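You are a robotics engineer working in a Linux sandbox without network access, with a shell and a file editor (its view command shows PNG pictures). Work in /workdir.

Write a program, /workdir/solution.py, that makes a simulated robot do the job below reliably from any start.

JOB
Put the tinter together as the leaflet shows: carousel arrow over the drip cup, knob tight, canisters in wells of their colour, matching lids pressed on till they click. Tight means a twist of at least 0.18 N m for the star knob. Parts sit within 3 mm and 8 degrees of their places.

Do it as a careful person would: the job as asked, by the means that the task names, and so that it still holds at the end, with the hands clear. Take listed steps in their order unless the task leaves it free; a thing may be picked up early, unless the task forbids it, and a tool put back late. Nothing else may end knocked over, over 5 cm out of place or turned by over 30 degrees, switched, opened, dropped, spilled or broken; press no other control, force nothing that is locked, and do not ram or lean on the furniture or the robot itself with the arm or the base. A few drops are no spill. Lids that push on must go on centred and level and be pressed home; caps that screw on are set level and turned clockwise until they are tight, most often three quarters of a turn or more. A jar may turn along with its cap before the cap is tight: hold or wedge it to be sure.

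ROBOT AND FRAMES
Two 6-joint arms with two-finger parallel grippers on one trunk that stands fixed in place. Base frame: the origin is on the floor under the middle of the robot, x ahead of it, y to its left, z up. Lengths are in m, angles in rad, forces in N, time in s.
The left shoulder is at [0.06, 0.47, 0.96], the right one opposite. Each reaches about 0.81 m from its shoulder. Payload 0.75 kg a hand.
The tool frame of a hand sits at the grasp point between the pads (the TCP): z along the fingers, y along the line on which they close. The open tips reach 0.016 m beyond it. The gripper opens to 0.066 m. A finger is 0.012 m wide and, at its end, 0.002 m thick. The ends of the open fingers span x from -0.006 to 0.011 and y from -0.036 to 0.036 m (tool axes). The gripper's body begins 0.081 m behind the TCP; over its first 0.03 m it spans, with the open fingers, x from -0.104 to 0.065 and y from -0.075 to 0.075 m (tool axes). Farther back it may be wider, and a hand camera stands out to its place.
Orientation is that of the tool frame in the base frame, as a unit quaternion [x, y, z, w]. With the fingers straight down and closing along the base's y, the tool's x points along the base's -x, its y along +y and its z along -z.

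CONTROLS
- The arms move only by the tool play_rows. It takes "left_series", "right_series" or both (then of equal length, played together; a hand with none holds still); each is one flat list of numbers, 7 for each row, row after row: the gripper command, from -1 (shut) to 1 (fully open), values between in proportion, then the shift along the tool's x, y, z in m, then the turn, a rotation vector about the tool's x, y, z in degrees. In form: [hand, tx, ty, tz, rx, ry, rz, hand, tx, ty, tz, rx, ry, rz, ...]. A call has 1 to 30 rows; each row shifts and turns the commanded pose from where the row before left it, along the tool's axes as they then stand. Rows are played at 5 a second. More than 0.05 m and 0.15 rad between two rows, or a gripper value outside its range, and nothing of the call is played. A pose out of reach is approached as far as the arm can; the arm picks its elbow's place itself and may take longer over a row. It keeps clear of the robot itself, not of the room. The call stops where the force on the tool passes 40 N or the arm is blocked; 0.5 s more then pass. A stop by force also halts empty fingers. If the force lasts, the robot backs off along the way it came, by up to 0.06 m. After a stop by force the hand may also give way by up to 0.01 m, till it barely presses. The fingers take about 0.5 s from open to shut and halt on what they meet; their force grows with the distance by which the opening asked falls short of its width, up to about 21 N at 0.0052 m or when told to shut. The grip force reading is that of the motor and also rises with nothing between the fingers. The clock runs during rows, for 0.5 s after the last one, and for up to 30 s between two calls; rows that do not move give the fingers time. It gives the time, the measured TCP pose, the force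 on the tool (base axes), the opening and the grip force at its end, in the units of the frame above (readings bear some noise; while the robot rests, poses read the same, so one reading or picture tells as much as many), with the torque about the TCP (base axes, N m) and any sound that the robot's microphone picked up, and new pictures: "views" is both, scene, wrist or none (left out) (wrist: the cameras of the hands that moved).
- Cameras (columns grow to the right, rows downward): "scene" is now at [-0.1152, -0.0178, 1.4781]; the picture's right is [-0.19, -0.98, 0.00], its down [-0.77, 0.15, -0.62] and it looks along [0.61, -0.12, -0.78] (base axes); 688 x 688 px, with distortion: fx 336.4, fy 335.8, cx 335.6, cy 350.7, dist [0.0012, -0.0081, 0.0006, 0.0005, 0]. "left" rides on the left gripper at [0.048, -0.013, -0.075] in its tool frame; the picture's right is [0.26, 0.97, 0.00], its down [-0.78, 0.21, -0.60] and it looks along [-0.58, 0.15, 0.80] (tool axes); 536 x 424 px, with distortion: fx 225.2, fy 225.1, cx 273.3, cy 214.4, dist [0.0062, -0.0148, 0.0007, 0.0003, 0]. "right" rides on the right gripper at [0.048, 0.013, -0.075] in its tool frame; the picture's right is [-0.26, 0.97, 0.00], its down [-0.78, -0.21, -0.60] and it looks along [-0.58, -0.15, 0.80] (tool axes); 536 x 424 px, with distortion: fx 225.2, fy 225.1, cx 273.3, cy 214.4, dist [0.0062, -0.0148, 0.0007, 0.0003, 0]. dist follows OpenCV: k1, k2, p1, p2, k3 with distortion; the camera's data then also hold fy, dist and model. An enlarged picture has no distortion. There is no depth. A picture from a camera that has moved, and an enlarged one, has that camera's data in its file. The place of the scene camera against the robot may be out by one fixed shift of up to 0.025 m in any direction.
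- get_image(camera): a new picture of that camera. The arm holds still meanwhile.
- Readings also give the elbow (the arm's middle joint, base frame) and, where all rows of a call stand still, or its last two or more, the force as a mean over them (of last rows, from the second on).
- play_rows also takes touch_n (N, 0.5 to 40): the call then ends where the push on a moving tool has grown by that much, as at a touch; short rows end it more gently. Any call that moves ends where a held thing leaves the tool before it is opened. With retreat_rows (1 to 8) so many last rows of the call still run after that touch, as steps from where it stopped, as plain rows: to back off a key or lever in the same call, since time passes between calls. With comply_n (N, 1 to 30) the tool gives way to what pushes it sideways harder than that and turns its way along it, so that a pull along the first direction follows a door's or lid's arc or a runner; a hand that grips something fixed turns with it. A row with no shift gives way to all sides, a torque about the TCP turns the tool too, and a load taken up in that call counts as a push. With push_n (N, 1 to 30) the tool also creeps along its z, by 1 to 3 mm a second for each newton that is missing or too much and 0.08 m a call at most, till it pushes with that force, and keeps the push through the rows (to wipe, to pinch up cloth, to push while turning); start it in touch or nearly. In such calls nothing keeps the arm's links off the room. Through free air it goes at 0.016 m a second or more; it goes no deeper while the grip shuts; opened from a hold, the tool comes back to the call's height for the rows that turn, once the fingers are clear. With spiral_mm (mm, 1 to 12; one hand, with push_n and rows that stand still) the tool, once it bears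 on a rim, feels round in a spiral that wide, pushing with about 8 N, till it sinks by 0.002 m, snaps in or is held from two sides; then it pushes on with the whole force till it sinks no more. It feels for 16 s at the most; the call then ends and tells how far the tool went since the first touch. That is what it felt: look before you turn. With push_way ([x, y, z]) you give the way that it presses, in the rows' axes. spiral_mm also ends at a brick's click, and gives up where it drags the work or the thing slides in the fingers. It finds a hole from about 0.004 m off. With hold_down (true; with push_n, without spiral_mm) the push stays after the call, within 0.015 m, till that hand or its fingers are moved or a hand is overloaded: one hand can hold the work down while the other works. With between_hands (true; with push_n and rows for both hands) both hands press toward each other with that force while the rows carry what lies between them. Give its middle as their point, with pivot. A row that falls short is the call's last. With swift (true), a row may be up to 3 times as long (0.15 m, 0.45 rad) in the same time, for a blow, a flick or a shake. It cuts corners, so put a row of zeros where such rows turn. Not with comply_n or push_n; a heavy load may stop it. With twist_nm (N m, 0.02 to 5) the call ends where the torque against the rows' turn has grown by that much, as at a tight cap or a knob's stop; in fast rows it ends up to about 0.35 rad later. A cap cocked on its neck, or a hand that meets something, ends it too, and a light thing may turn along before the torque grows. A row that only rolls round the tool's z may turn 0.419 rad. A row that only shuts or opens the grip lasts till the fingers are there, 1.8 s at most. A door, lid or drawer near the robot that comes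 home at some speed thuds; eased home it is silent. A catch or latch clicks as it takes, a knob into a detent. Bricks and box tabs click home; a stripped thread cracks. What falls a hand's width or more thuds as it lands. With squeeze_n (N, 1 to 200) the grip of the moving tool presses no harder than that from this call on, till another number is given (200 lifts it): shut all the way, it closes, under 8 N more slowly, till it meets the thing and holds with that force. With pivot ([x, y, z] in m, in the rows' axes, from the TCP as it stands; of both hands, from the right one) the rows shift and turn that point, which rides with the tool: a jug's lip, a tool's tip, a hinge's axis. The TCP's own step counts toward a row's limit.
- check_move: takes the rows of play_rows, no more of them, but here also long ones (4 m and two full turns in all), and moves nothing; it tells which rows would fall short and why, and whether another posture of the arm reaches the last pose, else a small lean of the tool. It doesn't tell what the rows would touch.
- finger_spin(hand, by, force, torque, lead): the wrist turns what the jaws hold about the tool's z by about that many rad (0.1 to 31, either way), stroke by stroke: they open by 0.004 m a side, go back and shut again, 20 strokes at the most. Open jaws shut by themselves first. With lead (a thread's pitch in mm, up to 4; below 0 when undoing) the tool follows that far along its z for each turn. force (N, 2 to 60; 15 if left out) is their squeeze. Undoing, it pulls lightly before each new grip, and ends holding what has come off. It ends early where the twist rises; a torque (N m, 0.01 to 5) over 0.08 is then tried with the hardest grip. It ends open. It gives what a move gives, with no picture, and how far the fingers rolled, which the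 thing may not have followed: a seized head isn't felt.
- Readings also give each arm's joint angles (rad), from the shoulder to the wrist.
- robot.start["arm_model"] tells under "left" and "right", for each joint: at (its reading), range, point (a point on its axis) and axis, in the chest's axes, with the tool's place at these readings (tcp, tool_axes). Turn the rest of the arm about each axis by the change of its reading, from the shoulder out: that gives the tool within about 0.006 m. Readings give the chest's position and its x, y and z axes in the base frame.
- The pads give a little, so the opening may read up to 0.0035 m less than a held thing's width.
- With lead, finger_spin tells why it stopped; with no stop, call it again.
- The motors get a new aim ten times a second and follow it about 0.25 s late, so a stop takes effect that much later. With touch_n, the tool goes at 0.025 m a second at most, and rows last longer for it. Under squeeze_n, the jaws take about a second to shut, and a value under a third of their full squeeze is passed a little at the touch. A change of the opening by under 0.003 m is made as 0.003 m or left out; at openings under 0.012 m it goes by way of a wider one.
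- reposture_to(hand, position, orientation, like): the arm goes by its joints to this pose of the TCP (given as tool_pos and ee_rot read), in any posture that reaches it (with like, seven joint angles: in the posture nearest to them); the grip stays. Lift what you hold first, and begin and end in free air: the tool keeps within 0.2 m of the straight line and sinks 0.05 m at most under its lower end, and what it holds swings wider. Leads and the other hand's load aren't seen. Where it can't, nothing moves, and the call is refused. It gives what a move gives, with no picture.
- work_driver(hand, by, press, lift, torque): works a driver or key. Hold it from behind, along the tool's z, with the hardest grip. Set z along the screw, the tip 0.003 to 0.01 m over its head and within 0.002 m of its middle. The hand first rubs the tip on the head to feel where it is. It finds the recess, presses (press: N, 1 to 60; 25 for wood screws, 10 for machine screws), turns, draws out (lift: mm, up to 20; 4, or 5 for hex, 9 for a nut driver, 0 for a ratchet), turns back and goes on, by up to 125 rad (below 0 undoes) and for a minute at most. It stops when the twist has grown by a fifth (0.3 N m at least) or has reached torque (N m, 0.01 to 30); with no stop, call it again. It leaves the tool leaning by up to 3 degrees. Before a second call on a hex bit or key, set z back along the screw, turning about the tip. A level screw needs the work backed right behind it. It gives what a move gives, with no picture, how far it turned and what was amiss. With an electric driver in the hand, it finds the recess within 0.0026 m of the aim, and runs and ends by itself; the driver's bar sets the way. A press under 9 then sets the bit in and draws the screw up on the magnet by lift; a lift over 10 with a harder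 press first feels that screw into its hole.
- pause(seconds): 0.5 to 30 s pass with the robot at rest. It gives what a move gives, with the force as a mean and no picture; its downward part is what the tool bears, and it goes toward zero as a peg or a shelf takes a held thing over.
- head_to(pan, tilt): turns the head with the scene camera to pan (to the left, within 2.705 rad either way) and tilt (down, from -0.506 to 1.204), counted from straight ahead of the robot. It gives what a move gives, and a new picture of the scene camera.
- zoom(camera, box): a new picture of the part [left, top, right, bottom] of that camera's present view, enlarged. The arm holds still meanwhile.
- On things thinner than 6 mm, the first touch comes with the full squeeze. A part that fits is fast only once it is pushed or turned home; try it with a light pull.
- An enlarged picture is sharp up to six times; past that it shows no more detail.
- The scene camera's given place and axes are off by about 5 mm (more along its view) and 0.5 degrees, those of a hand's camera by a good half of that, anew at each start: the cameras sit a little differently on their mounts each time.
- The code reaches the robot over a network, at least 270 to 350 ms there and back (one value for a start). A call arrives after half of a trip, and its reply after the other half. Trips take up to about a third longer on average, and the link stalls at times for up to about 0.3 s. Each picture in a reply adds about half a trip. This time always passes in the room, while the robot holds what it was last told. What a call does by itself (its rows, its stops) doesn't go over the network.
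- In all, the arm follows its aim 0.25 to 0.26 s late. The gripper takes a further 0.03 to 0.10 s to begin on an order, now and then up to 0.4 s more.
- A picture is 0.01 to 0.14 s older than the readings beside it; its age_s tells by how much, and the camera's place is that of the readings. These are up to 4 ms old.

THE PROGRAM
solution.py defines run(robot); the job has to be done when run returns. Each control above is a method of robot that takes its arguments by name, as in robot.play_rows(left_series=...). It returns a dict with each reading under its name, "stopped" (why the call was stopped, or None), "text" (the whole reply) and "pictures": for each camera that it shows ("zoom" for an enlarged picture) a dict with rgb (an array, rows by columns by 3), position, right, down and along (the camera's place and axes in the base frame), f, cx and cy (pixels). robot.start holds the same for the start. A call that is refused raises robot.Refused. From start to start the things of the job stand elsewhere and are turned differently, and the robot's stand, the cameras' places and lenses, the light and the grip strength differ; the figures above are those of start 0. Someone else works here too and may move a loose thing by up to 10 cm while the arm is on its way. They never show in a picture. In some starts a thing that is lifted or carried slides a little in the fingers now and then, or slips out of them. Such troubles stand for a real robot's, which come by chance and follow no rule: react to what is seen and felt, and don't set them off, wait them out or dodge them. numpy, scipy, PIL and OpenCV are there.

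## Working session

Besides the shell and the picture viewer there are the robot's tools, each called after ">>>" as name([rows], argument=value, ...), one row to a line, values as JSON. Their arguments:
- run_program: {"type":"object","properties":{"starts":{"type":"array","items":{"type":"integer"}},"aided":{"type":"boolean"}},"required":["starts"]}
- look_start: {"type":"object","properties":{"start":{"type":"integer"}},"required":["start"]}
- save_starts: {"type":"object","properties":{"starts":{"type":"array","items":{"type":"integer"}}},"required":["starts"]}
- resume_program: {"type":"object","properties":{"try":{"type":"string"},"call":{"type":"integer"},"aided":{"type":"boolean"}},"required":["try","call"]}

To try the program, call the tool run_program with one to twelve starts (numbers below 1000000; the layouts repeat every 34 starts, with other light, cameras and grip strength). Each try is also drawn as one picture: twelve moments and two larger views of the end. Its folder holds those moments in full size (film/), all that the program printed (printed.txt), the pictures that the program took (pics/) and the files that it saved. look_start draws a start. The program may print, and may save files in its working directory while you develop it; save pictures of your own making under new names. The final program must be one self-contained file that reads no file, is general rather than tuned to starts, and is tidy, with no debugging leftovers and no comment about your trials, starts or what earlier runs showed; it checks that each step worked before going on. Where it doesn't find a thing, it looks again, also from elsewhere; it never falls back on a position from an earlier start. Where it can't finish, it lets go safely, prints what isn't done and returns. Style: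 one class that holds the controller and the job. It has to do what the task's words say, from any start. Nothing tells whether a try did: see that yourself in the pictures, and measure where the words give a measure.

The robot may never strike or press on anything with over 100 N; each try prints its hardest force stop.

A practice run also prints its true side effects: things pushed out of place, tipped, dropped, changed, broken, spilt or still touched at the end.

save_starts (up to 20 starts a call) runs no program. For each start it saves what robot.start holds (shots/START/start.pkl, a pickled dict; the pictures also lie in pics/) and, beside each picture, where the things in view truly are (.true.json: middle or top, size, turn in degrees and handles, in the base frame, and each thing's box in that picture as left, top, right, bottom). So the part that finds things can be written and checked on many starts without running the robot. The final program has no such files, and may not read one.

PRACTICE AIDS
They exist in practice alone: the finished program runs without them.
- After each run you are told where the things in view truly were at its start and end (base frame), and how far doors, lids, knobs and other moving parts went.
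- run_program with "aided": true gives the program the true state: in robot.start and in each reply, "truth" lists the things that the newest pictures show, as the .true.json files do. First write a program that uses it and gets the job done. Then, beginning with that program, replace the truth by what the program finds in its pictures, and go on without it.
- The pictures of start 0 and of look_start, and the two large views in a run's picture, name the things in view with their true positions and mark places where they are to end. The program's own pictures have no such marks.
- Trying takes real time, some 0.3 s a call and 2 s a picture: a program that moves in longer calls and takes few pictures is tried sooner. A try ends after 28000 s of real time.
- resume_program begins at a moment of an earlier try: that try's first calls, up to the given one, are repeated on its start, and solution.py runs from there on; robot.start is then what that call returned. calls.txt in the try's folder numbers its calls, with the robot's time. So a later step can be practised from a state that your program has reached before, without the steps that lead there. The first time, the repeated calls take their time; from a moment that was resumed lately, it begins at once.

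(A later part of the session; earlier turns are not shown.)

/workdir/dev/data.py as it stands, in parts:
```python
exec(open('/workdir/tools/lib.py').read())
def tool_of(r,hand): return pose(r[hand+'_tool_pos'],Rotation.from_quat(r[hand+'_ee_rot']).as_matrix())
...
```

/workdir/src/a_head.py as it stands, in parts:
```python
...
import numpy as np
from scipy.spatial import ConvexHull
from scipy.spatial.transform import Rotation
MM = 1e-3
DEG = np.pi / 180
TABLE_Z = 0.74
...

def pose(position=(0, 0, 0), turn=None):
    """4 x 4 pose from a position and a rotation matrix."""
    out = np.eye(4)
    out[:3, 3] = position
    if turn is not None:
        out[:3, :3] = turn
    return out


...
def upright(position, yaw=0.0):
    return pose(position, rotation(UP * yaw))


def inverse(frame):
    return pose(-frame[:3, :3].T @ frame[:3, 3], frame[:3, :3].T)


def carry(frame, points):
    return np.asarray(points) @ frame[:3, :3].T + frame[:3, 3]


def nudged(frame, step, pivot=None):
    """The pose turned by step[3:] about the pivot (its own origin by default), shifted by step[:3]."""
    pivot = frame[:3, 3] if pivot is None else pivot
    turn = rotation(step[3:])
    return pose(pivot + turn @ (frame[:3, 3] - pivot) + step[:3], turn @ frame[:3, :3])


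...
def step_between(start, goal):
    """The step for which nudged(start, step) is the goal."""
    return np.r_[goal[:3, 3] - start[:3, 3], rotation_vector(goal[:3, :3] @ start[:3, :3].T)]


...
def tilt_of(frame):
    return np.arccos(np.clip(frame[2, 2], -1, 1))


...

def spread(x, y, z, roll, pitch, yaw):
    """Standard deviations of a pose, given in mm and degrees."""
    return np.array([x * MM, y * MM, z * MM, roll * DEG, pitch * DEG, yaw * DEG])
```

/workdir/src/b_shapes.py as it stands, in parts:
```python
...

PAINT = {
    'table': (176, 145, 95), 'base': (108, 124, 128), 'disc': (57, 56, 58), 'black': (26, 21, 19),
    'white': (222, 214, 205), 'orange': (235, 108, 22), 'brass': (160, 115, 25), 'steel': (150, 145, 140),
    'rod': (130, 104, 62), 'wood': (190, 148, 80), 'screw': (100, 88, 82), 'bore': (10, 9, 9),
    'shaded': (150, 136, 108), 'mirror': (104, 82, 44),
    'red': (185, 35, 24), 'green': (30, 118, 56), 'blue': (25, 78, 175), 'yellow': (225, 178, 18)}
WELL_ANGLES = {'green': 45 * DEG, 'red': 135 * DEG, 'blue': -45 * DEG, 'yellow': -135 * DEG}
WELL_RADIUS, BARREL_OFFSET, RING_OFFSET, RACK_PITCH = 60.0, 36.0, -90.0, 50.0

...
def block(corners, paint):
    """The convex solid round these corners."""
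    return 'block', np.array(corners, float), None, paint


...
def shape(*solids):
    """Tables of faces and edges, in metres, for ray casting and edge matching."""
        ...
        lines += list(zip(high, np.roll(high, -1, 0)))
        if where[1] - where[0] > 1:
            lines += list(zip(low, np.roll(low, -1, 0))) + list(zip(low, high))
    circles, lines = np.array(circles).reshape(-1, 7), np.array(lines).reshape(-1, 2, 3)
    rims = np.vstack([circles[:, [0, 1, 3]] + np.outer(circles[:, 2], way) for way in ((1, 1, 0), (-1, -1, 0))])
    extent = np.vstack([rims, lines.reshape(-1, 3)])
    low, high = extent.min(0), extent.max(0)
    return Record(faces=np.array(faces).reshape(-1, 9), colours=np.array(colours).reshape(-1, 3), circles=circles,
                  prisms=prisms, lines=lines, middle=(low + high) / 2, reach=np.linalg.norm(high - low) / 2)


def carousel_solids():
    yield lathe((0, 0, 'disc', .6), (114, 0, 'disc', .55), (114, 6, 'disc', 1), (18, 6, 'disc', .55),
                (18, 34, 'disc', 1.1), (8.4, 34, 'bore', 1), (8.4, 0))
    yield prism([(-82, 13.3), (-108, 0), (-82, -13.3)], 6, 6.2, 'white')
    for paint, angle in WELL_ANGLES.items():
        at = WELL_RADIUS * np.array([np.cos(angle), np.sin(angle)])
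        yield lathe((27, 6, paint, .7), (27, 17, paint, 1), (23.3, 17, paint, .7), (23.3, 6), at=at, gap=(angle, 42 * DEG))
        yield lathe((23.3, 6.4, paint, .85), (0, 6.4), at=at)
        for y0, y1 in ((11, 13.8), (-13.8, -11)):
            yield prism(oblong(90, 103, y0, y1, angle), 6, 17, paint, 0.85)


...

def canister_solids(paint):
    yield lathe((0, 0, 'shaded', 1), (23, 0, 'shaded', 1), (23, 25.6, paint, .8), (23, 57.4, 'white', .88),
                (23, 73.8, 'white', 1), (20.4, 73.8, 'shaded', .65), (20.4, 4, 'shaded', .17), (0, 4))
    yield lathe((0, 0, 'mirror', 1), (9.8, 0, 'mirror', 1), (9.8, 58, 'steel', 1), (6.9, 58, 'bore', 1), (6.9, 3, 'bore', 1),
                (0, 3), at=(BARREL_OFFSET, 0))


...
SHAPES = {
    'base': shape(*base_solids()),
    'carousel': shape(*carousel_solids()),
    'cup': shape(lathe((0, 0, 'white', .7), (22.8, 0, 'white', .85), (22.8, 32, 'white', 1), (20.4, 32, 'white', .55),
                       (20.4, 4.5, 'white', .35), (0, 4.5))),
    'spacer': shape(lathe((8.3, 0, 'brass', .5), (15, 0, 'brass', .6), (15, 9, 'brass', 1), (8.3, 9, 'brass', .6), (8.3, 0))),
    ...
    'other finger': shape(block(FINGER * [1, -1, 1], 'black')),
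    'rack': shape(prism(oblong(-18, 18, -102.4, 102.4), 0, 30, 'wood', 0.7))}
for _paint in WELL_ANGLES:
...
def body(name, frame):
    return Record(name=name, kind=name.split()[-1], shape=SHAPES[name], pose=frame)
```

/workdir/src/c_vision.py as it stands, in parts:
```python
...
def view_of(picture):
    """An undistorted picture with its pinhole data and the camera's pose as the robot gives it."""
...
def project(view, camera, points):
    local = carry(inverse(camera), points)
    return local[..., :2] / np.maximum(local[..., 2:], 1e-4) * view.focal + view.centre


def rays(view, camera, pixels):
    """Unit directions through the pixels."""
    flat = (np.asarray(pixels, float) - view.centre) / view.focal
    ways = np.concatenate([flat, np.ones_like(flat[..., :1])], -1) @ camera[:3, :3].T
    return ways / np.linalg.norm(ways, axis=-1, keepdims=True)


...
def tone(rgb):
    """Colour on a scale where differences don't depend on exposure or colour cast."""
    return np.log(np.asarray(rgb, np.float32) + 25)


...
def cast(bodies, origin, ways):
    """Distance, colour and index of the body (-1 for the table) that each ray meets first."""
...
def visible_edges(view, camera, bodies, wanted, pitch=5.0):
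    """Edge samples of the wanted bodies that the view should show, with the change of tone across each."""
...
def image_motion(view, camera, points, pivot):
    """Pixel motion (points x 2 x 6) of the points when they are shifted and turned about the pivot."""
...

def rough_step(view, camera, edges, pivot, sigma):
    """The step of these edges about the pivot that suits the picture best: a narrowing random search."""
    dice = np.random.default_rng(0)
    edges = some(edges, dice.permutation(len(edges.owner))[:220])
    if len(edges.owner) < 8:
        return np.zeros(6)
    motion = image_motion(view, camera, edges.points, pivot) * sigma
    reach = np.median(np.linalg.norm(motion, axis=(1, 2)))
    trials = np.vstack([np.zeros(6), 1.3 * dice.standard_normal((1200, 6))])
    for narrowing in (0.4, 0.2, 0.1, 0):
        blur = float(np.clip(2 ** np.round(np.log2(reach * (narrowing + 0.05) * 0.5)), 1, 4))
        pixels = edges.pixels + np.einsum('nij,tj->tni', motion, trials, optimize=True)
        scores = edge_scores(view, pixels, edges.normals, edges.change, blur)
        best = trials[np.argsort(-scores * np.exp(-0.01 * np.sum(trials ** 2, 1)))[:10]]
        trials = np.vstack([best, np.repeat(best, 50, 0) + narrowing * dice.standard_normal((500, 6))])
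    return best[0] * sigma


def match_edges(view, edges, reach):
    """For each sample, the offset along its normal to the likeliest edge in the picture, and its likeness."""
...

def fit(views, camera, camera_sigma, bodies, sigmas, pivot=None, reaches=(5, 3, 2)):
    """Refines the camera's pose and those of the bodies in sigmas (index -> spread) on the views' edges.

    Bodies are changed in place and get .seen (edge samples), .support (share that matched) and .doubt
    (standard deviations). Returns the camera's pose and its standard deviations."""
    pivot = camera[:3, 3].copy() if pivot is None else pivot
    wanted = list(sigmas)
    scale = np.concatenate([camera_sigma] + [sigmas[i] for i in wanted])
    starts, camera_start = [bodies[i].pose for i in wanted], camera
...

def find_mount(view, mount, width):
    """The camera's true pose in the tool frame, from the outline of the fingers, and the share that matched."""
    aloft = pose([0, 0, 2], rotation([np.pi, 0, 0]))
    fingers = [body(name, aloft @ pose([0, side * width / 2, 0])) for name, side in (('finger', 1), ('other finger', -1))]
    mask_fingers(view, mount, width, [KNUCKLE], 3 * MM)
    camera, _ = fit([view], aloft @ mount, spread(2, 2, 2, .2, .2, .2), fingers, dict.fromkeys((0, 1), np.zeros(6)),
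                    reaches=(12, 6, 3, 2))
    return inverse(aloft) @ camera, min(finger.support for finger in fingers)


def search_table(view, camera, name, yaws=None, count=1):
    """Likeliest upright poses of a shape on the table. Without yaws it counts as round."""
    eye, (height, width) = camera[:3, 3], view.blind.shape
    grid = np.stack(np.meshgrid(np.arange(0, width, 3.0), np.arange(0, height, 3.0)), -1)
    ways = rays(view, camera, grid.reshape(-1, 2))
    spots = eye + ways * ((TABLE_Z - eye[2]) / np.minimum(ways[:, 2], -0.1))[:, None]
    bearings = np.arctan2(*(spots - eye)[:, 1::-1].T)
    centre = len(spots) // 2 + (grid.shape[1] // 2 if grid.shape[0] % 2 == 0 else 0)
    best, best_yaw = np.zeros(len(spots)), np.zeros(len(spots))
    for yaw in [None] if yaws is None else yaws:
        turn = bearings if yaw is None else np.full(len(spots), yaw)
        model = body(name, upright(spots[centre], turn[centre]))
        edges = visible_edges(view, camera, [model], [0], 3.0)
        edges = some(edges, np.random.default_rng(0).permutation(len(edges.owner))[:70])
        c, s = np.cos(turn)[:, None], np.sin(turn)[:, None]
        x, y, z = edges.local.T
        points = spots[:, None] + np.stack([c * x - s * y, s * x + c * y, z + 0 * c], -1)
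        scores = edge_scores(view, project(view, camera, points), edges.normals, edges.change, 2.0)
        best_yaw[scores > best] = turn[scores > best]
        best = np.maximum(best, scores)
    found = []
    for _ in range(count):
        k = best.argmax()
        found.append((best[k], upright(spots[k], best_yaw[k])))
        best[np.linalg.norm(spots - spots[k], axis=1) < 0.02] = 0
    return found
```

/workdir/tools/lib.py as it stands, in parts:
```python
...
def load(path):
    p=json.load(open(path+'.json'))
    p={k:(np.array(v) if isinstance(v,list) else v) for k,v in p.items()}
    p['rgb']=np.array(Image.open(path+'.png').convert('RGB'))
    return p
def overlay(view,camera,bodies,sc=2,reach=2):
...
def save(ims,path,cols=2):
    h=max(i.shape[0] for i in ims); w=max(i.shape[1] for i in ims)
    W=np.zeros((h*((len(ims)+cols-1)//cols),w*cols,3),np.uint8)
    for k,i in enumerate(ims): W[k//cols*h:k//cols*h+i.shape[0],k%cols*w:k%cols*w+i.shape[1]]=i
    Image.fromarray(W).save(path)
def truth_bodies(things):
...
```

View /workdir/pics/t.png

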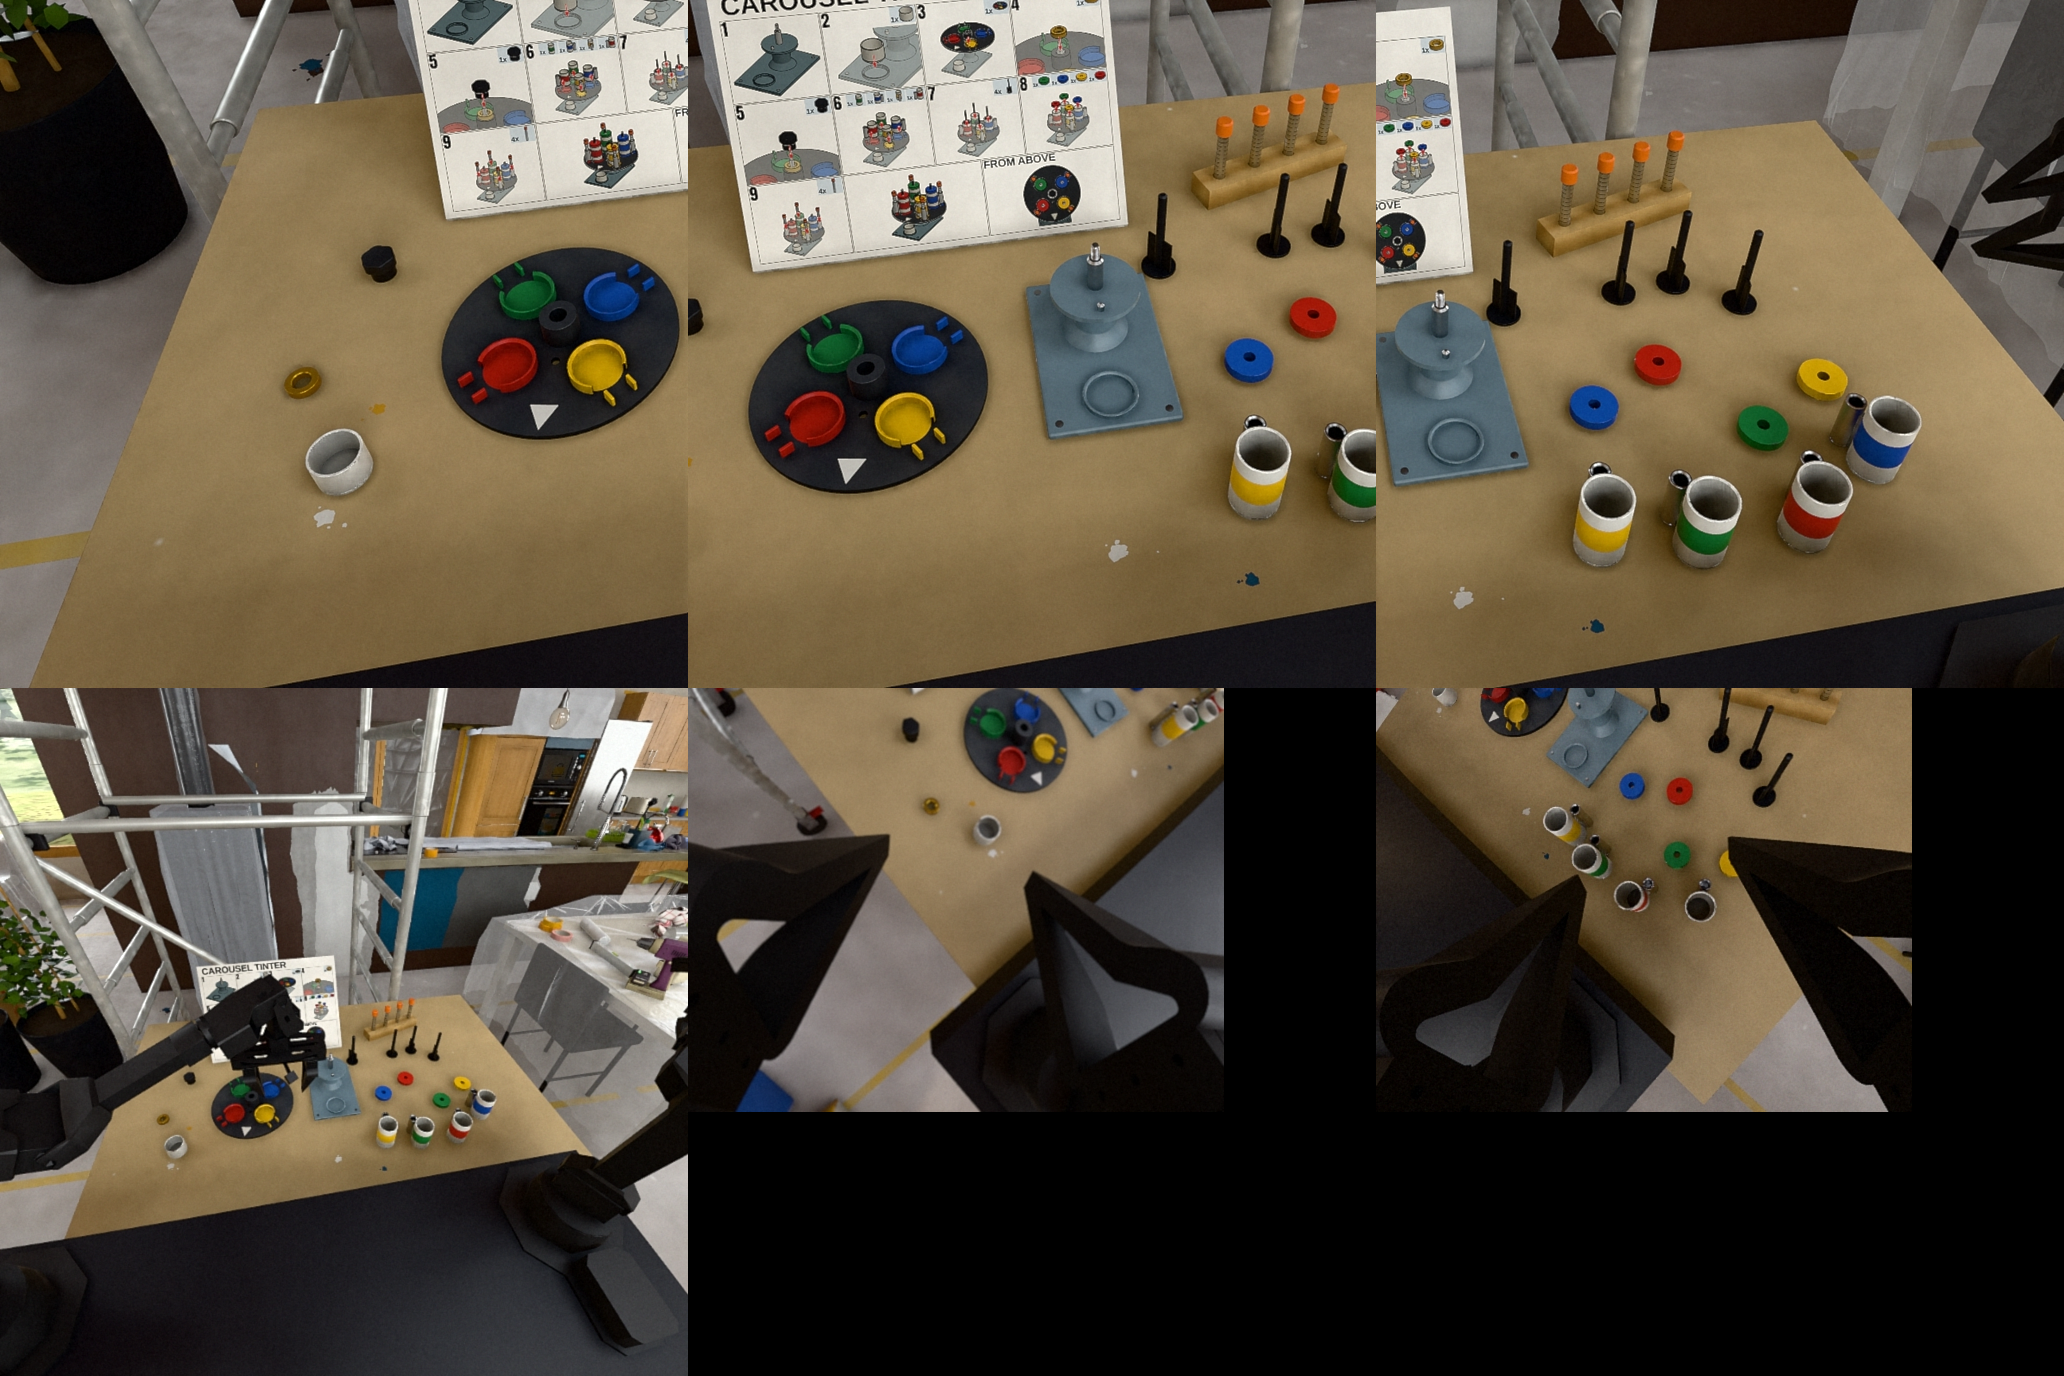

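```bash
cd /workdir && python - <<'E'
import re
s=open('src/c_vision.py').read()
i=s.index('def search_table'); s=s[:i].rstrip()+'\n'
i=s.index('def fit('); j=s.index('def find_mount')
s=s[:i]+'''def fit(views, camera, camera_spread, bodies, spreads, reaches=(5, 3, 2)):
    """Refines the camera's pose and those of the bodies in spreads (index -> spread) on the views' edges.

    Bodies are changed in place and get .seen (edge samples) and .support (the share that matched).
    Returns the camera's pose and its covariance."""
    wanted = list(spreads)
    scale = block_diag(camera_spread, *spreads.values())
    starts, camera_start = [bodies[i].pose for i in wanted], camera
    state = np.zeros(len(scale))
    for reach in reaches:
        rows, gaps, likes, owners = [np.zeros((0, len(scale)))], [[]], [[]], [[]]
        for view in views:
            edges = visible_edges(view, camera, bodies, wanted)
            if not len(edges.owner):
                continue
            gap, like = match_edges(view, edges, reach)
            row = np.zeros((len(gap), len(scale)))
            row[:, :6] = -np.einsum('ni,nij->nj', edges.normals, image_motion(view, camera, edges.points, camera[:3, 3]))
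            for k, index in enumerate(wanted, 1):
                own = edges.owner == index
                motion = image_motion(view, camera, edges.points[own], bodies[index].pose[:3, 3])
                row[own, 6 * k:6 * k + 6] = np.einsum('ni,nij->nj', edges.normals[own], motion)
            for column, part in zip((rows, gaps, likes, owners), (row @ scale, gap, like, edges.owner)):
                column.append(part)
        rows, gaps, likes, owners = map(np.concatenate, (rows, gaps, likes, owners))
        step = np.zeros(len(scale))
        for width in np.geomspace(reach, max(0.2 * reach, 0.5), 6):
            weights = likes * (likes > 0.15) / (1 + ((gaps - rows @ step) / width) ** 2) ** 2
            system = (rows.T * weights) @ rows + np.eye(len(scale))
            step = np.linalg.solve(system, rows.T @ (weights * gaps) - state)
        state += step
        moves = (scale @ state).reshape(-1, 6)
        camera = nudged(camera_start, moves[0])
        for index, start, move in zip(wanted, starts, moves[1:]):
            bodies[index].pose = nudged(start, move)
    good = (np.abs(gaps - rows @ step) < 1.0) & (likes > 0.25)
    for index in wanted:
        own = owners == index
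        bodies[index].seen, bodies[index].support = own.sum(), good[own].sum() / max(own.sum(), 1)
    return camera, camera_spread @ np.linalg.inv(system)[:6, :6] @ camera_spread.T


'''+s[j:]
s=s.replace("dict.fromkeys((0, 1), np.zeros(6))","dict.fromkeys((0, 1), FIXED)")
s=s.replace('''def rough_step(view, camera, edges, pivot, sigma):''','''def rough_step(view, camera, edges, pivot, doubt):''')
s=s.replace("edges.points, pivot) * sigma","edges.points, pivot) @ doubt").replace("return best[0] * sigma","return doubt @ best[0]")
open('src/c_vision.py','w').write(s)
s=open('src/a_head.py').read()
s=s.replace("from scipy.spatial import ConvexHull","from scipy.linalg import block_diag\nfrom scipy.ndimage import distance_transform_edt\nfrom scipy.spatial import ConvexHull")
i=s.index('def spread')
s=s[:i]+'''def spread(x, y, z, roll, pitch, yaw, axes=np.eye(3)):
    """Root of a pose's covariance, from standard deviations in mm and degrees along the axes."""
    return block_diag(axes, axes) * [x * MM, y * MM, z * MM, roll * DEG, pitch * DEG, yaw * DEG]


FIXED = spread(0, 0, 0, 0, 0, 0)
'''
open('src/a_head.py','w').write(s)
s=open('src/b_shapes.py').read()
s=s.replace("'shaded': (150, 136, 108), 'mirror': (104, 82, 44),","'shaded': (150, 136, 108), 'mirror': (104, 82, 44), 'paper': (205, 200, 185),")
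s=s.replace("""    'rack': shape(""","""    'leaflet': shape(block([(x, y, z) for y in (-210, 210) for x, z in ((0, 0), (151, 264), (156, 261), (5, 0))], 'paper')),
    'rack': shape(""")
s=s.replace("shape=SHAPES[name], pose=frame)","shape=SHAPES[name], pose=frame, seen=0, support=0.0)")
open('src/b_shapes.py','w').write(s)
E
cat > src/c_wsearch.py <<'E'


# ---------------------------------------------------------------- finding parts on the table

def panorama(views):
    """One wide view from several enlargements by the same camera."""
    first = views[0]
    camera, corners = first.given, []
    for view in views:
        height, width = view.blind.shape
        ways = rays(view, view.given, [(0, 0), (width, 0), (0, height), (width, height)])
        corners.append(project(first, camera, camera[:3, 3] + ways))
    low, high = np.min(corners, (0, 1)), np.max(corners, (0, 1))
    width, height = (high - low).astype(int)
    whole = Record(rgb=np.zeros((height, width, 3), np.float32), blind=np.ones((height, width), np.uint8),
                   focal=first.focal, centre=first.centre - low, given=camera, slopes={})
    for view, corner in zip(views, corners):
        frame = np.float32([(0, 0), (1, 0), (0, 1), (1, 1)]) * np.float32(view.blind.shape[::-1])
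        warp = cv2.getPerspectiveTransform(frame, np.float32(corner - low))
        new = (cv2.warpPerspective(1 - view.blind, warp, (width, height)) > 0) & (whole.blind > 0)
        rgb = cv2.warpPerspective(view.rgb, warp, (width, height))
        if np.any(whole.blind == 0):
            both = (cv2.warpPerspective(1 - view.blind, warp, (width, height)) > 0) & ~new
            rgb *= whole.rgb[both].mean(0) / rgb[both].mean(0) if both.any() else 1
        whole.rgb[new], whole.blind[new] = rgb[new], 0
    return whole


def table_spots(pitch, ahead=(0.22, 0.86), aside=(-0.72, 0.60)):
    x, y = np.meshgrid(np.arange(*ahead, pitch), np.arange(*aside, pitch))
    return np.c_[x.ravel(), y.ravel(), np.full(x.size, TABLE_Z)]


def sampled(view, pixels):
    """The picture's tones at the pixels; not a number where it is blind."""
    column, row = np.moveaxis(np.clip(pixels + 0.5, 0, np.array(view.blind.shape[::-1]) - 1).astype(int), -1, 0)
    return view.tones[row, column]


def balance(view, camera):
    """Gives the view tones that are corrected for exposure and colour cast by the table's colour."""
    view.tones = np.where(view.blind[..., None], np.nan, view.rgb)
    table = np.nanmedian(sampled(view, project(view, camera, table_spots(0.01, (0.28, 0.7), (-0.5, 0.4)))), 0)
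    view.tones = tone(view.tones * (PAINT['table'] / table))


def resemblance(seen, expected):
    """0 to 1: how alike two tones are; hue counts for more than brightness."""
    gap = seen - expected
    light = gap.mean(-1)
    return np.nan_to_num(np.exp(-(light / 0.55) ** 2 - (np.sum(gap * gap, -1) - 3 * light ** 2) / 0.3 ** 2))


def patch_round(view, camera, thing, count=56):
    """A square grid of pixels that covers the body."""
    middle = carry(thing.pose, thing.shape.middle)
    half = 1.2 * thing.shape.reach * view.focal[0] / carry(inverse(camera), middle)[2]
    steps = np.linspace(-half, half, count)
    return project(view, camera, middle) + np.stack(np.meshgrid(steps, steps), -1).reshape(-1, 2)


def swatches(view, camera, thing, count=56):
    """Points on a body where it differs from the table, points just round it, and the tones expected at both."""
    ways = rays(view, camera, patch_round(view, camera, thing, count))
    depth, colour, owner = cast([thing], camera[:3, 3], ways)
    apart, nearest = distance_transform_edt(owner.reshape(count, count) < 0, return_indices=True)
    points = camera[:3, 3] + ways * depth.reshape(count, count)[tuple(nearest)].reshape(-1, 1)
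    dice, tones = np.random.default_rng(0), tone(colour)
    inside = np.flatnonzero(resemblance(tones, tone(PAINT['table'])) < 0.35)
    around = np.flatnonzero((apart > 1.5) & (apart < 4))
    chosen = np.r_[dice.choice(inside, 60), dice.choice(around, 30)]
    return points[chosen], tones[chosen]


def likely_poses(view, camera, name, rest, yaws, spots, count):
    """The poses on the table where the picture's colours best suit a shape that rests like this.

    A yaw of None stands for a round shape."""
    eye, scored = camera[:3, 3], []
    bearings = np.arctan2(*(spots - eye)[:, 1::-1].T)
    middle = np.linalg.norm(project(view, camera, spots) - np.array(view.blind.shape[::-1]) / 2, axis=1).argmin()
    for yaw in yaws:
        turns = bearings if yaw is None else np.full(len(spots), yaw)
        stand = upright(spots[middle], turns[middle])
        points, tones = swatches(view, camera, body(name, stand @ rest))
        x, y, z = carry(inverse(stand), points).T
        left = np.arange(len(spots))
        for used, kept in ((10, len(spots) // 25 + 300), (len(points), 300)):
            c, s = np.cos(turns[left, None]), np.sin(turns[left, None])
            places = spots[left, None] + np.stack([c * x - s * y, s * x + c * y, z + 0 * c], -1)[:, :used]
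            alike = resemblance(sampled(view, project(view, camera, places)), tones[:used])
            scores = alike[:, :60].mean(1) * (0.3 + alike[:, 60:].mean(1) if used > 60 else 1)
            order = np.argsort(-scores)[:kept]
            left, scores = left[order], scores[order]
        scored += zip(scores, left, turns[left])
    found = []
    for _, spot, turn in sorted(scored, reverse=True):
        if len(found) < count and all(np.linalg.norm(spots[spot] - other[:3, 3]) > 0.025 for other in found):
            found.append(upright(spots[spot], turn))
    return [stand @ rest for stand in found]


def best_turn(view, camera, bodies, thing, period):
    """The pose of an upright body, turned about its axis to where its colours best suit the picture."""
    pixels = patch_round(view, camera, thing, 64)
    seen, ways = sampled(view, pixels), rays(view, camera, pixels)
    hidden, behind, _ = cast([other for other in bodies if other is not thing], camera[:3, 3], ways)
    scores = []
    for turn in np.linspace(0, period, 24, endpoint=False):
        trial = body(thing.name, thing.pose @ upright([0, 0, 0], turn))
        depth, colour, _ = cast([trial], camera[:3, 3], ways)
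        scores.append((resemblance(seen, tone(np.where((depth < hidden)[:, None], colour, behind))).sum(), turn))
    return thing.pose @ upright([0, 0, 0], max(scores)[1])


def colour_support(view, camera, bodies, index):
    """How well the picture shows the body's colours where they differ from the table's."""
    pixels = patch_round(view, camera, bodies[index], 40)
    _, colour, owner = cast(bodies, camera[:3, 3], rays(view, camera, pixels))
    seen = sampled(view, pixels)
    own = (owner == index) & (resemblance(tone(colour), tone(PAINT['table'])) < 0.35) & ~np.isnan(seen[:, 0])
    return resemblance(seen[own], tone(colour[own])).sum() / max(own.sum(), 5)
E
cat > /tmp/v.py <<'E'
exec(open('/workdir/tools/lib.py').read())
S=pickle.load(open('runs/008_start102/survey.pkl','rb'))
for z in S['zooms']: print(z['along'],z['cx'],z['cy'],z['position'])
t=time.time()
V=panorama([view_of(z) for z in (S['zooms'][1],S['zooms'][0],S['zooms'][2])]); cam=V.given; balance(V,cam); print(V.rgb.shape,time.time()-t)
B=[]
for name,yaws,pitch,n in [('leaflet',np.arange(-30,31,10)*DEG,.008,1),('base',np.arange(-20,21,10)*DEG,.006,1),('carousel',np.arange(0,360,20)*DEG,.008,1)]+[(c+' canister',[None],.004,1) for c in WELL_ANGLES]+[(c+' lid',[None],.004,1) for c in WELL_ANGLES]+[('cup',[None],.004,1),('stirrer',[None],.003,4),('knob',[None],.003,1),('spacer',[None],.003,1),('plunger',[None],.003,4)]:
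    t=time.time()
    ps=likely_poses(V,cam,name,pose([0,0,.006*(name=='plunger')]),yaws,table_spots(pitch),n+2); out=[]; t1=time.time()
    for p in ps:
        b=body(name,p); L=B+[b]
        fit([V],cam,FIXED,L,{len(B):spread(4,4,0,0,0,10)},(6,3))
        out.append((b.support*colour_support(V,cam,L,len(B)),b))
    print(name,'%.1f %.1f'%(t1-t,time.time()-t1),[('%.2f'%b.support,'%.2f'%(s/max(b.support,1e-3)),list(b.pose[:2,3].round(3))) for s,b in out].__repr__().replace('np.float64',''))
    B+=[b for s,b in sorted(out,key=lambda x:-x[0])[:n]]
save([overlay(V,cam,B,1)],'pics/t.png',1)
E
python /tmp/v.py
```

```text
[ 0.7369 -0.132  -0.663 ] 800.7 149.4 [-0.1033 -0.0186  1.4951]
[ 0.7369 -0.132  -0.663 ] 422.2 201.5 [-0.1033 -0.0186  1.4951]
[ 0.7369 -0.132  -0.663 ] 79.2 248.8 [-0.1033 -0.0186  1.4951]
(791, 1415, 3) 0.33964085578918457
leaflet 0.4 0.0 [('0.13', '0.69', [(0.677), (0.003)]), ('0.11', '0.66', [(0.656), (0.012)]), ('0.09', '0.64', [(0.635), (0.046)])]
base 0.5 0.1 [('0.50', '0.91', [(0.539), (-0.118)]), ('0.09', '0.75', [(0.51), (-0.117)]), ('0.05', '0.74', [(0.528), (-0.092)])]
carousel 0.9 0.1 [('0.38', '0.43', [(0.504), (0.11)]), ('0.06', '0.45', [(0.507), (0.123)]), ('0.04', '0.28', [(0.53), (0.096)])]
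green canister 0.3 0.0 [('0.00', '0.00', [(0.368), (0.476)]), ('0.04', '0.35', [(0.715), (-0.702)]), ('0.00', '0.00', [(0.856), (-0.436)])]
red canister 0.1 0.0 [('0.00', '0.00', [(0.368), (0.476)]), ('0.00', '0.00', [(0.716), (-0.7)]), ('0.00', '0.00', [(0.856), (-0.437)])]
blue canister 0.2 0.0 [('0.79', '0.64', [(0.362), (-0.504)]), ('0.00', '0.00', [(0.368), (0.476)]), ('0.00', '0.00', [(0.716), (-0.7)])]
yellow canister 0.2 0.0 [('0.07', '0.33', [(0.857), (-0.436)]), ('0.81', '0.45', [(0.325), (-0.225)]), ('0.00', '0.00', [(0.368), (0.476)])]
green lid 0.2 0.0 [('0.93', '0.56', [(0.413), (-0.414)]), ('0.04', '0.26', [(0.43), (-0.435)]), ('0.05', '0.18', [(0.391), (-0.395)])]
red lid 0.2 0.0 [('0.93', '0.31', [(0.509), (-0.341)]), ('0.07', '0.12', [(0.525), (-0.364)]), ('0.00', '0.00', [(0.484), (-0.348)])]
blue lid 0.2 0.0 [('0.98', '0.52', [(0.467), (-0.26)]), ('0.00', '0.00', [(0.372), (-0.52)]), ('0.04', '0.17', [(0.486), (-0.279)])]
yellow lid 0.2 0.0 [('0.57', '0.38', [(0.461), (-0.499)]), ('0.07', '0.13', [(0.493), (0.341)]), ('0.09', '0.15', [(0.443), (-0.478)])]
cup 0.2 0.0 [('0.81', '0.85', [(0.39), (0.295)]), ('0.05', '0.82', [(0.395), (0.513)]), ('0.02', '0.76', [(0.44), (0.513)])]
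stirrer 0.7 0.1 [('0.77', '0.56', [(0.619), (-0.202)]), ('0.70', '0.44', [(0.588), (-0.465)]), ('0.70', '0.45', [(0.632), (-0.403)]), ('0.83', '0.45', [(0.627), (-0.337)]), ('0.36', '0.41', [(0.643), (-0.209)]), ('0.08', '0.76', [(0.41), (0.104)])]
knob 0.4 0.1 [('1.00', '0.63', [(0.62), (0.295)]), ('0.60', '0.45', [(0.615), (-0.203)]), ('0.00', '0.00', [(0.614), (-0.335)])]
spacer 0.6 0.0 [('0.12', '0.52', [(0.732), (-0.276)]), ('0.67', '0.44', [(0.489), (0.349)]), ('0.15', '0.47', [(0.715), (-0.287)])]
plunger 0.4 0.0 [('0.69', '0.44', [(0.752), (-0.392)]), ('0.65', '0.53', [(0.725), (-0.298)]), ('0.71', '0.42', [(0.766), (-0.438)]), ('0.67', '0.38', [(0.739), (-0.345)]), ('0.41', '0.10', [(0.78), (-0.403)]), ('0.00', '0.00', [(0.409), (0.3)])]
```

View /workdir/pics/t.png

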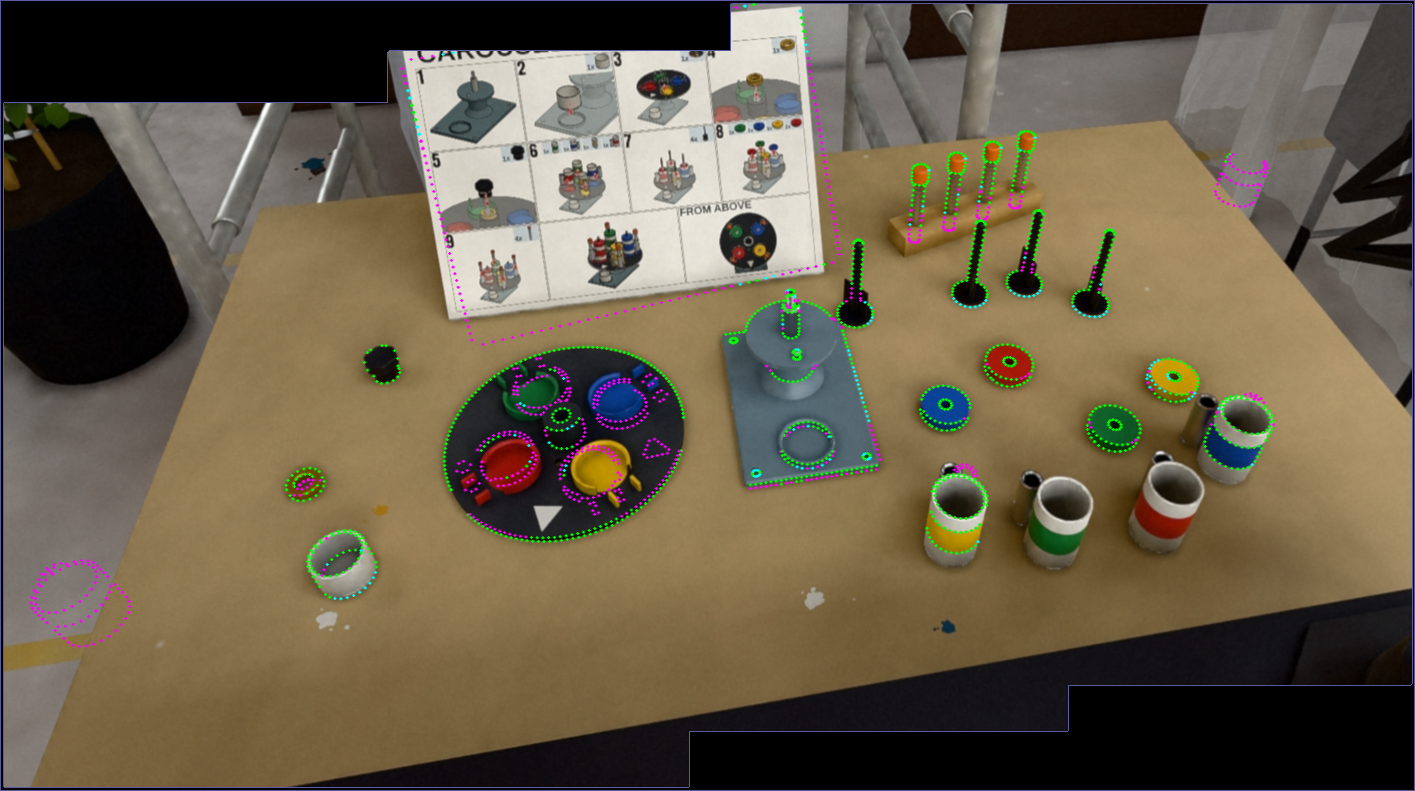

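```bash
cd /workdir && cat shots/3/pics/000_scene.true.json | head -c 700; cat > /tmp/c.py <<'E'
exec(open('/workdir/tools/lib.py').read())
from collections import defaultdict
D=defaultdict(list)
for s in range(34):
    p=load('shots/%d/pics/000_scene'%s); T=json.load(open('shots/%d/pics/000_scene.true.json'%s))
    T=T['things'] if isinstance(T,dict) else T
    B=truth_bodies([t for t in T if 'base' not in t['name'] and 'rack' not in t['name'] and 'leaf' not in t['name']])
    V=view_of(p); cam=V.given
    e=visible_edges(V,cam,B,range(len(B)),3)
    st=rough_step(V,cam,e,np.array([.5,0,.78]),spread(15,15,15,.5,.5,.5)); cam=inverse(nudged(np.eye(4),st,np.array([.5,0,.78])))@cam
    cam,_=fit([V],cam,spread(10,10,10,.5,.5,.5),B,{i:FIXED for i in range(len(B))},(4,2))
    balance(V,cam); rgb=np.exp(V.tones)-25
    g=np.stack(np.meshgrid(np.arange(688.),np.arange(688.)),-1)
    lo=project(V,cam,np.array([b.pose[:3,3] for b in B])); x0,y0=(lo.min(0)-60).astype(int).clip(0); x1,y1=(lo.max(0)+60).astype(int).clip(0,688)
    g=g[y0:y1,x0:x1]; d,c,o=cast(B,cam[:3,3],rays(V,cam,g.reshape(-1,2))); c=c.reshape(*g.shape[:2],3); o=o.reshape(g.shape[:2])
    key=(c@[1,1000,1e6]).astype(np.float32); inner=(cv2.erode(key,np.ones((3,3)))==cv2.dilate(key,np.ones((3,3))))
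    for i,b in enumerate(B):
        if b.support<.5: continue
        for col in np.unique(c[(o==i)&inner],axis=0):
            m=(o==i)&inner&np.all(c==col,-1)
            if m.sum()>=4: D[b.kind,tuple(col.round())].append(np.nanmedian(rgb[y0:y1,x0:x1][m],0))
pickle.dump(dict(D),open('dev/colours.pkl','wb'))
for k in sorted(D):
    a=np.array(D[k])
    if len(a)>5: print(k[0],np.array(k[1],int),len(a),np.percentile(a,5,0).astype(int),np.median(a,0).astype(int),np.percentile(a,95,0).astype(int))
E
python /tmp/c.py
```

```text
{"time_s": 0.0, "things": [{"name": "drip cup", "centre": [0.382, 0.379, 0.756], "size": [0.046, 0.046, 0.032], "yaw": -105.0, "tilt": 0, "foot_top_z": [0.74, 0.772], "box": [191, 415, 212, 435]}, {"name": "tinter carousel", "centre": [0.564, 0.251, 0.757], "size": [0.228, 0.228, 0.034], "yaw": -89.0, "tilt": 0, "foot_top_z": [0.74, 0.774], "box": [223, 355, 296, 407]}, {"name": "brass spacer", "centre": [0.506, 0.408, 0.744], "size": [0.03, 0.03, 0.009], "yaw": -94.0, "tilt": 0, "foot_top_z": [0.74, 0.749], "box": [200, 387, 211, 397]}, {"name": "red tint canister", "centre": [0.363, -0.301, 0.777], "size": [0.069, 0.046, 0.075], "yaw": 12.0, "tilt": 0, "foot_top_z": [0.74, 0.815], "box": [canister [10  9  9] 17 [10  7  6] [18 15 13] [33 28 23]
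canister [ 20  62 140] 34 [ 11  54 108] [ 19  67 129] [ 27  79 153]
canister [24 94 45] 34 [ 24 103  32] [ 33 119  47] [ 42 131  52]
canister [98 88 70] 136 [78 73 56] [95 90 74] [114 108  90]
canister [104  82  44] 56 [83 59 20] [94 71 33] [107  81  41]
canister [148  28  19] 34 [152  28   5] [173  34   8] [197  41  14]
canister [150 136 108] 136 [126 110  80] [169 157 128] [204 192 159]
canister [180 142  14] 34 [221 168  12] [240 183  19] [263 203  24]
canister [195 188 180] 136 [222 211 183] [258 246 209] [285 273 234]
carousel [10  9  9] 27 [0 1 2] [3 4 7] [ 7 10 15]
carousel [ 18  55 122] 12 [ 5 34 60] [10 52 97] [ 30  58 120]
carousel [ 21  66 149] 32 [ 5 26 31] [ 10  67 138] [ 25  72 156]
carousel [21 83 39] 8 [ 9 35 18] [13 71 33] [23 91 36]
carousel [ 26 100  48] 32 [10 37 22] [ 22 105  45] [ 30 114  51]
carousel [31 31 32] 32 [17 18 17] [24 24 25] [32 32 34]
carousel [57 56 58] 32 [35 37 38] [44 43 41] [50 48 46]
carousel [63 62 64] 31 [36 37 32] [47 49 48] [58 60 57]
carousel [130  24  17] 8 [130  12   6] [142  17   8] [144  20  13]
carousel [157  30  20] 32 [150  15   2] [160  19   4] [168  22   6]
carousel [191 151  15] 32 [208 156   1] [220 168   2] [229 174   4]
carousel [222 214 205] 32 [231 219 187] [243 232 201] [254 244 223]
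cup [78 75 72] 33 [57 54 43] [70 68 58] [84 82 70]
cup [122 118 113] 34 [122 117 101] [133 130 111] [145 140 121]
cup [189 182 174] 34 [165 153 129] [200 190 160] [216 206 177]
knob [26 21 19] 33 [23 21 17] [34 28 24] [39 35 32]
plunger [130 104  62] 97 [127  97  49] [140 111  63] [154 130  83]
plunger [212  97  20] 87 [216 105  15] [240 117  23] [254 127  31]
plunger [235 108  22] 43 [218 112  25] [243 122  33] [257 129  39]
stirrer [26 21 19] 126 [14  8  3] [21 14  6] [30 20 12]
```

```bash
cd /workdir && python - <<'E'
s=open('src/b_shapes.py').read()
i=s.index('PAINT = {'); j=s.index('WELL_ANGLES')
s=s[:i]+'''PAINT = {
    'table': (176, 147, 102), 'base': (108, 124, 130), 'disc': (47, 46, 46), 'black': (26, 20, 15),
    'white': (236, 228, 212), 'orange': (243, 118, 28), 'brass': (160, 115, 25), 'steel': (150, 145, 140),
    'rod': (136, 110, 66), 'wood': (190, 148, 80), 'screw': (100, 88, 82), 'bore': (10, 9, 9),
    'shaded': (155, 144, 120), 'mirror': (98, 76, 40), 'paper': (215, 210, 195),
    'red': (192, 30, 12), 'green': (28, 124, 54), 'blue': (18, 80, 168), 'yellow': (242, 188, 12)}
'''+s[j:]
open('src/b_shapes.py','w').write(s)
s=open('src/c_wsearch.py').read()
i=s.index('def sampled'); j=s.index('def patch_round')
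s=s[:i]+'''def tint(rgb):
    """Hue and brightness, on scales where a difference of 1 means another paint."""
    rgb = np.asarray(rgb, np.float32) + 12
    light = rgb.sum(-1, keepdims=True)
    return np.concatenate([rgb / light / 0.1, np.log(light) / 0.6], -1)


def resemblance(seen, expected):
    return np.nan_to_num(np.exp(-np.sum((seen - expected) ** 2, -1)))


def sampled(image, pixels):
    column, row = np.moveaxis(np.clip(pixels + 0.5, 0, np.array(image.shape[1::-1]) - 1).astype(int), -1, 0)
    return image[row, column]


def balance(view, camera):
    """Gives the view its tints, corrected for exposure and colour cast by the colour of the table."""
    rgb = np.where(view.blind[..., None], np.nan, view.rgb)
    table = np.nanmedian(sampled(rgb, project(view, camera, table_spots(0.01, (0.28, 0.7), (-0.5, 0.4)))), 0)
    view.tints = tint(rgb * (PAINT['table'] / table))


'''+s[j:]
s=s.replace('tone(','tint(').replace('tones','tints').replace('sampled(view, ','sampled(view.tints, ').replace('< 0.35','< 0.45')
s=s.replace("""            scores = alike[:, :60].mean(1) * (0.3 + alike[:, 60:].mean(1) if used > 60 else 1)
""","""            scores = np.log(0.08 + alike).mean(1)
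""").replace("((10, len(spots) // 25 + 300)","((12, len(spots) // 25 + 300)")
s=s.replace("chosen = np.r_[dice.choice(inside, 60), dice.choice(around, 30)]","chosen = np.c_[dice.choice(inside, (24, 3)), dice.choice(around, 24)].ravel()")
s+='''

def search(view, camera, known, name, count=1, rest=np.eye(4), spots=None):
    """Bodies of this name that the view shows on the table beside the known ones, the likeliest first."""
    kind, large = name.split()[-1], SHAPES[name].reach > 0.08
    if spots is None:
        spots = table_spots(0.007 if large else 0.003)
    yaws = {'leaflet': range(-40, 41, 10), 'base': range(-40, 41, 10), 'carousel': range(0, 360, 20)}.get(kind)
    if yaws is None and tilt_of(rest) > 0.3:
        yaws = range(0, 360, 15)
    found = []
    for frame in likely_poses(view, camera, name, rest, [None] if yaws is None else np.array(yaws) * DEG, spots, count + 3):
        thing = body(name, frame)
        bodies, index = known + [thing], len(known)
        doubt = spread(12, 12, 0, 0, 0, 6) if large else spread(3, 3, 0, 0, 0, 5)
        edges = visible_edges(view, camera, bodies, [index], 3)
        thing.pose = nudged(frame, rough_step(view, camera, edges, frame[:3, 3], doubt))
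        if yaws is None and kind in TURN_PERIOD:
            thing.pose = best_turn(view, camera, bodies, thing, TURN_PERIOD[kind])
        fit([view], camera, FIXED, bodies, {index: doubt})
        thing.score = thing.support * min(thing.seen / 25, 1) * colour_support(view, camera, bodies, index)
        found.append(thing)
    chosen = []
    for thing in sorted(found, key=lambda other: -other.score):
        if len(chosen) < count and thing.score > 0.12 and not any(clash(thing, other) for other in known + chosen):
            chosen.append(thing)
    return chosen


def clash(one, other):
    """Whether two bodies would stand on the same spot."""
    if 'rack' in (one.kind, other.kind) and 'plunger' in (one.kind, other.kind):
        return False
    gaps = carry(inverse(other.pose) @ one.pose, one.shape.middle) - other.shape.middle
    return np.all(np.abs(gaps) < other.shape.half * [0.75, 0.75, 1] + one.shape.half.min() * np.array([0.6, 0.6, 1]))
'''
open('src/c_wsearch.py','w').write(s)
s=open('src/b_shapes.py').read()
s=s.replace("middle=(low + high) / 2, reach","middle=(low + high) / 2, half=(high - low) / 2,\n                  reach")
s=s.replace("WELL_RADIUS, BARREL","TURN_PERIOD = {'canister': 360 * DEG, 'stirrer': 180 * DEG, 'knob': 60 * DEG}\nWELL_RADIUS, BARREL")
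open('src/b_shapes.py','w').write(s)
E
cat > /tmp/v.py <<'E'
exec(open('/workdir/tools/lib.py').read())
import sys
ims=[]
for run in sys.argv[1:]:
    S=pickle.load(open('runs/%s/survey.pkl'%run,'rb'))
    V=panorama([view_of(z) for z in (S['zooms'][1],S['zooms'][0],S['zooms'][2])]); cam=V.given; balance(V,cam)
    B=[]; t=time.time()
    for name,n in [('carousel',1),('base',1),('leaflet',1)]+[(c+' canister',1) for c in WELL_ANGLES]+[(c+' lid',1) for c in WELL_ANGLES]+[('cup',1),('stirrer',4),('plunger',4),('knob',1),('spacer',1)]:
        f=search(V,cam,B,name,n,pose([0,0,.006*(name=='plunger')])); B+=f
        if name=='base':
            cam,_=fit([V],cam,spread(0,0,15,.5,.5,0),B,{i:spread(20,20,0,0,0,3) for i in range(len(B))},(5,4,3,2))
        print(name,['%.2f %.2f'%(b.support,b.score) for b in f],end='; ')
    cam,_=fit([V],cam,spread(0,0,10,.5,.5,0),B,{i:spread(10,10,0,0,0,10) for i in range(len(B))},(5,3,2))
    print(time.time()-t,step_between(V.given,cam))
    ims.append(overlay(V,cam,B,1)[100:680,200:1350])
save(ims,'pics/t.png',1)
E
python /tmp/v.py 008_start102 008_start103 008_start104
```

```text
carousel ['0.70 0.48']; base ['0.74 0.55']; leaflet ['0.67 0.49']; green canister []; red canister ['0.64 0.39']; blue canister ['0.83 0.54']; yellow canister ['0.65 0.41']; green lid ['0.93 0.60']; red lid ['0.91 0.70']; blue lid ['0.96 0.72']; yellow lid ['0.76 0.67']; cup ['0.75 0.67']; stirrer ['1.00 0.42', '0.98 0.41', '0.98 0.38', '0.96 0.35']; plunger ['0.73 0.52', '0.67 0.49', '0.65 0.49', '0.67 0.44']; knob ['1.00 0.30']; spacer ['0.66 0.42']; 14.325292348861694 [ 0.      0.      0.0043 -0.0108  0.0001  0.    ]
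carousel ['0.36 0.20']; base ['0.76 0.41']; leaflet ['0.62 0.44']; green canister ['0.63 0.36']; red canister ['0.64 0.38']; blue canister ['0.68 0.39']; yellow canister ['0.59 0.35']; green lid ['0.96 0.62']; red lid ['0.89 0.68']; blue lid ['0.80 0.52']; yellow lid ['0.70 0.59']; cup ['0.77 0.68']; stirrer ['1.00 0.39', '1.00 0.38', '1.00 0.38', '0.98 0.35']; plunger ['0.71 0.53', '0.73 0.52', '0.63 0.43', '0.56 0.43']; knob ['1.00 0.20']; spacer ['0.72 0.49']; 12.57936692237854 [ 0.      0.      0.0147  0.0024  0.0038 -0.    ]
carousel ['0.31 0.19']; base ['0.75 0.31']; leaflet ['0.38 0.24']; green canister []; red canister ['0.64 0.36']; blue canister ['0.65 0.37']; yellow canister ['0.88 0.57']; green lid ['0.96 0.66']; red lid ['0.93 0.73']; blue lid ['0.92 0.65']; yellow lid ['0.62 0.53']; cup ['0.65 0.58']; stirrer ['1.00 0.44', '1.00 0.41', '1.00 0.41', '1.00 0.38']; plunger ['0.73 0.51', '0.71 0.46', '0.67 0.45', '0.63 0.44']; knob ['1.00 0.30']; spacer ['0.61 0.40']; 13.636412143707275 [ 0.      0.      0.0094  0.007  -0.0068 -0.    ]
```

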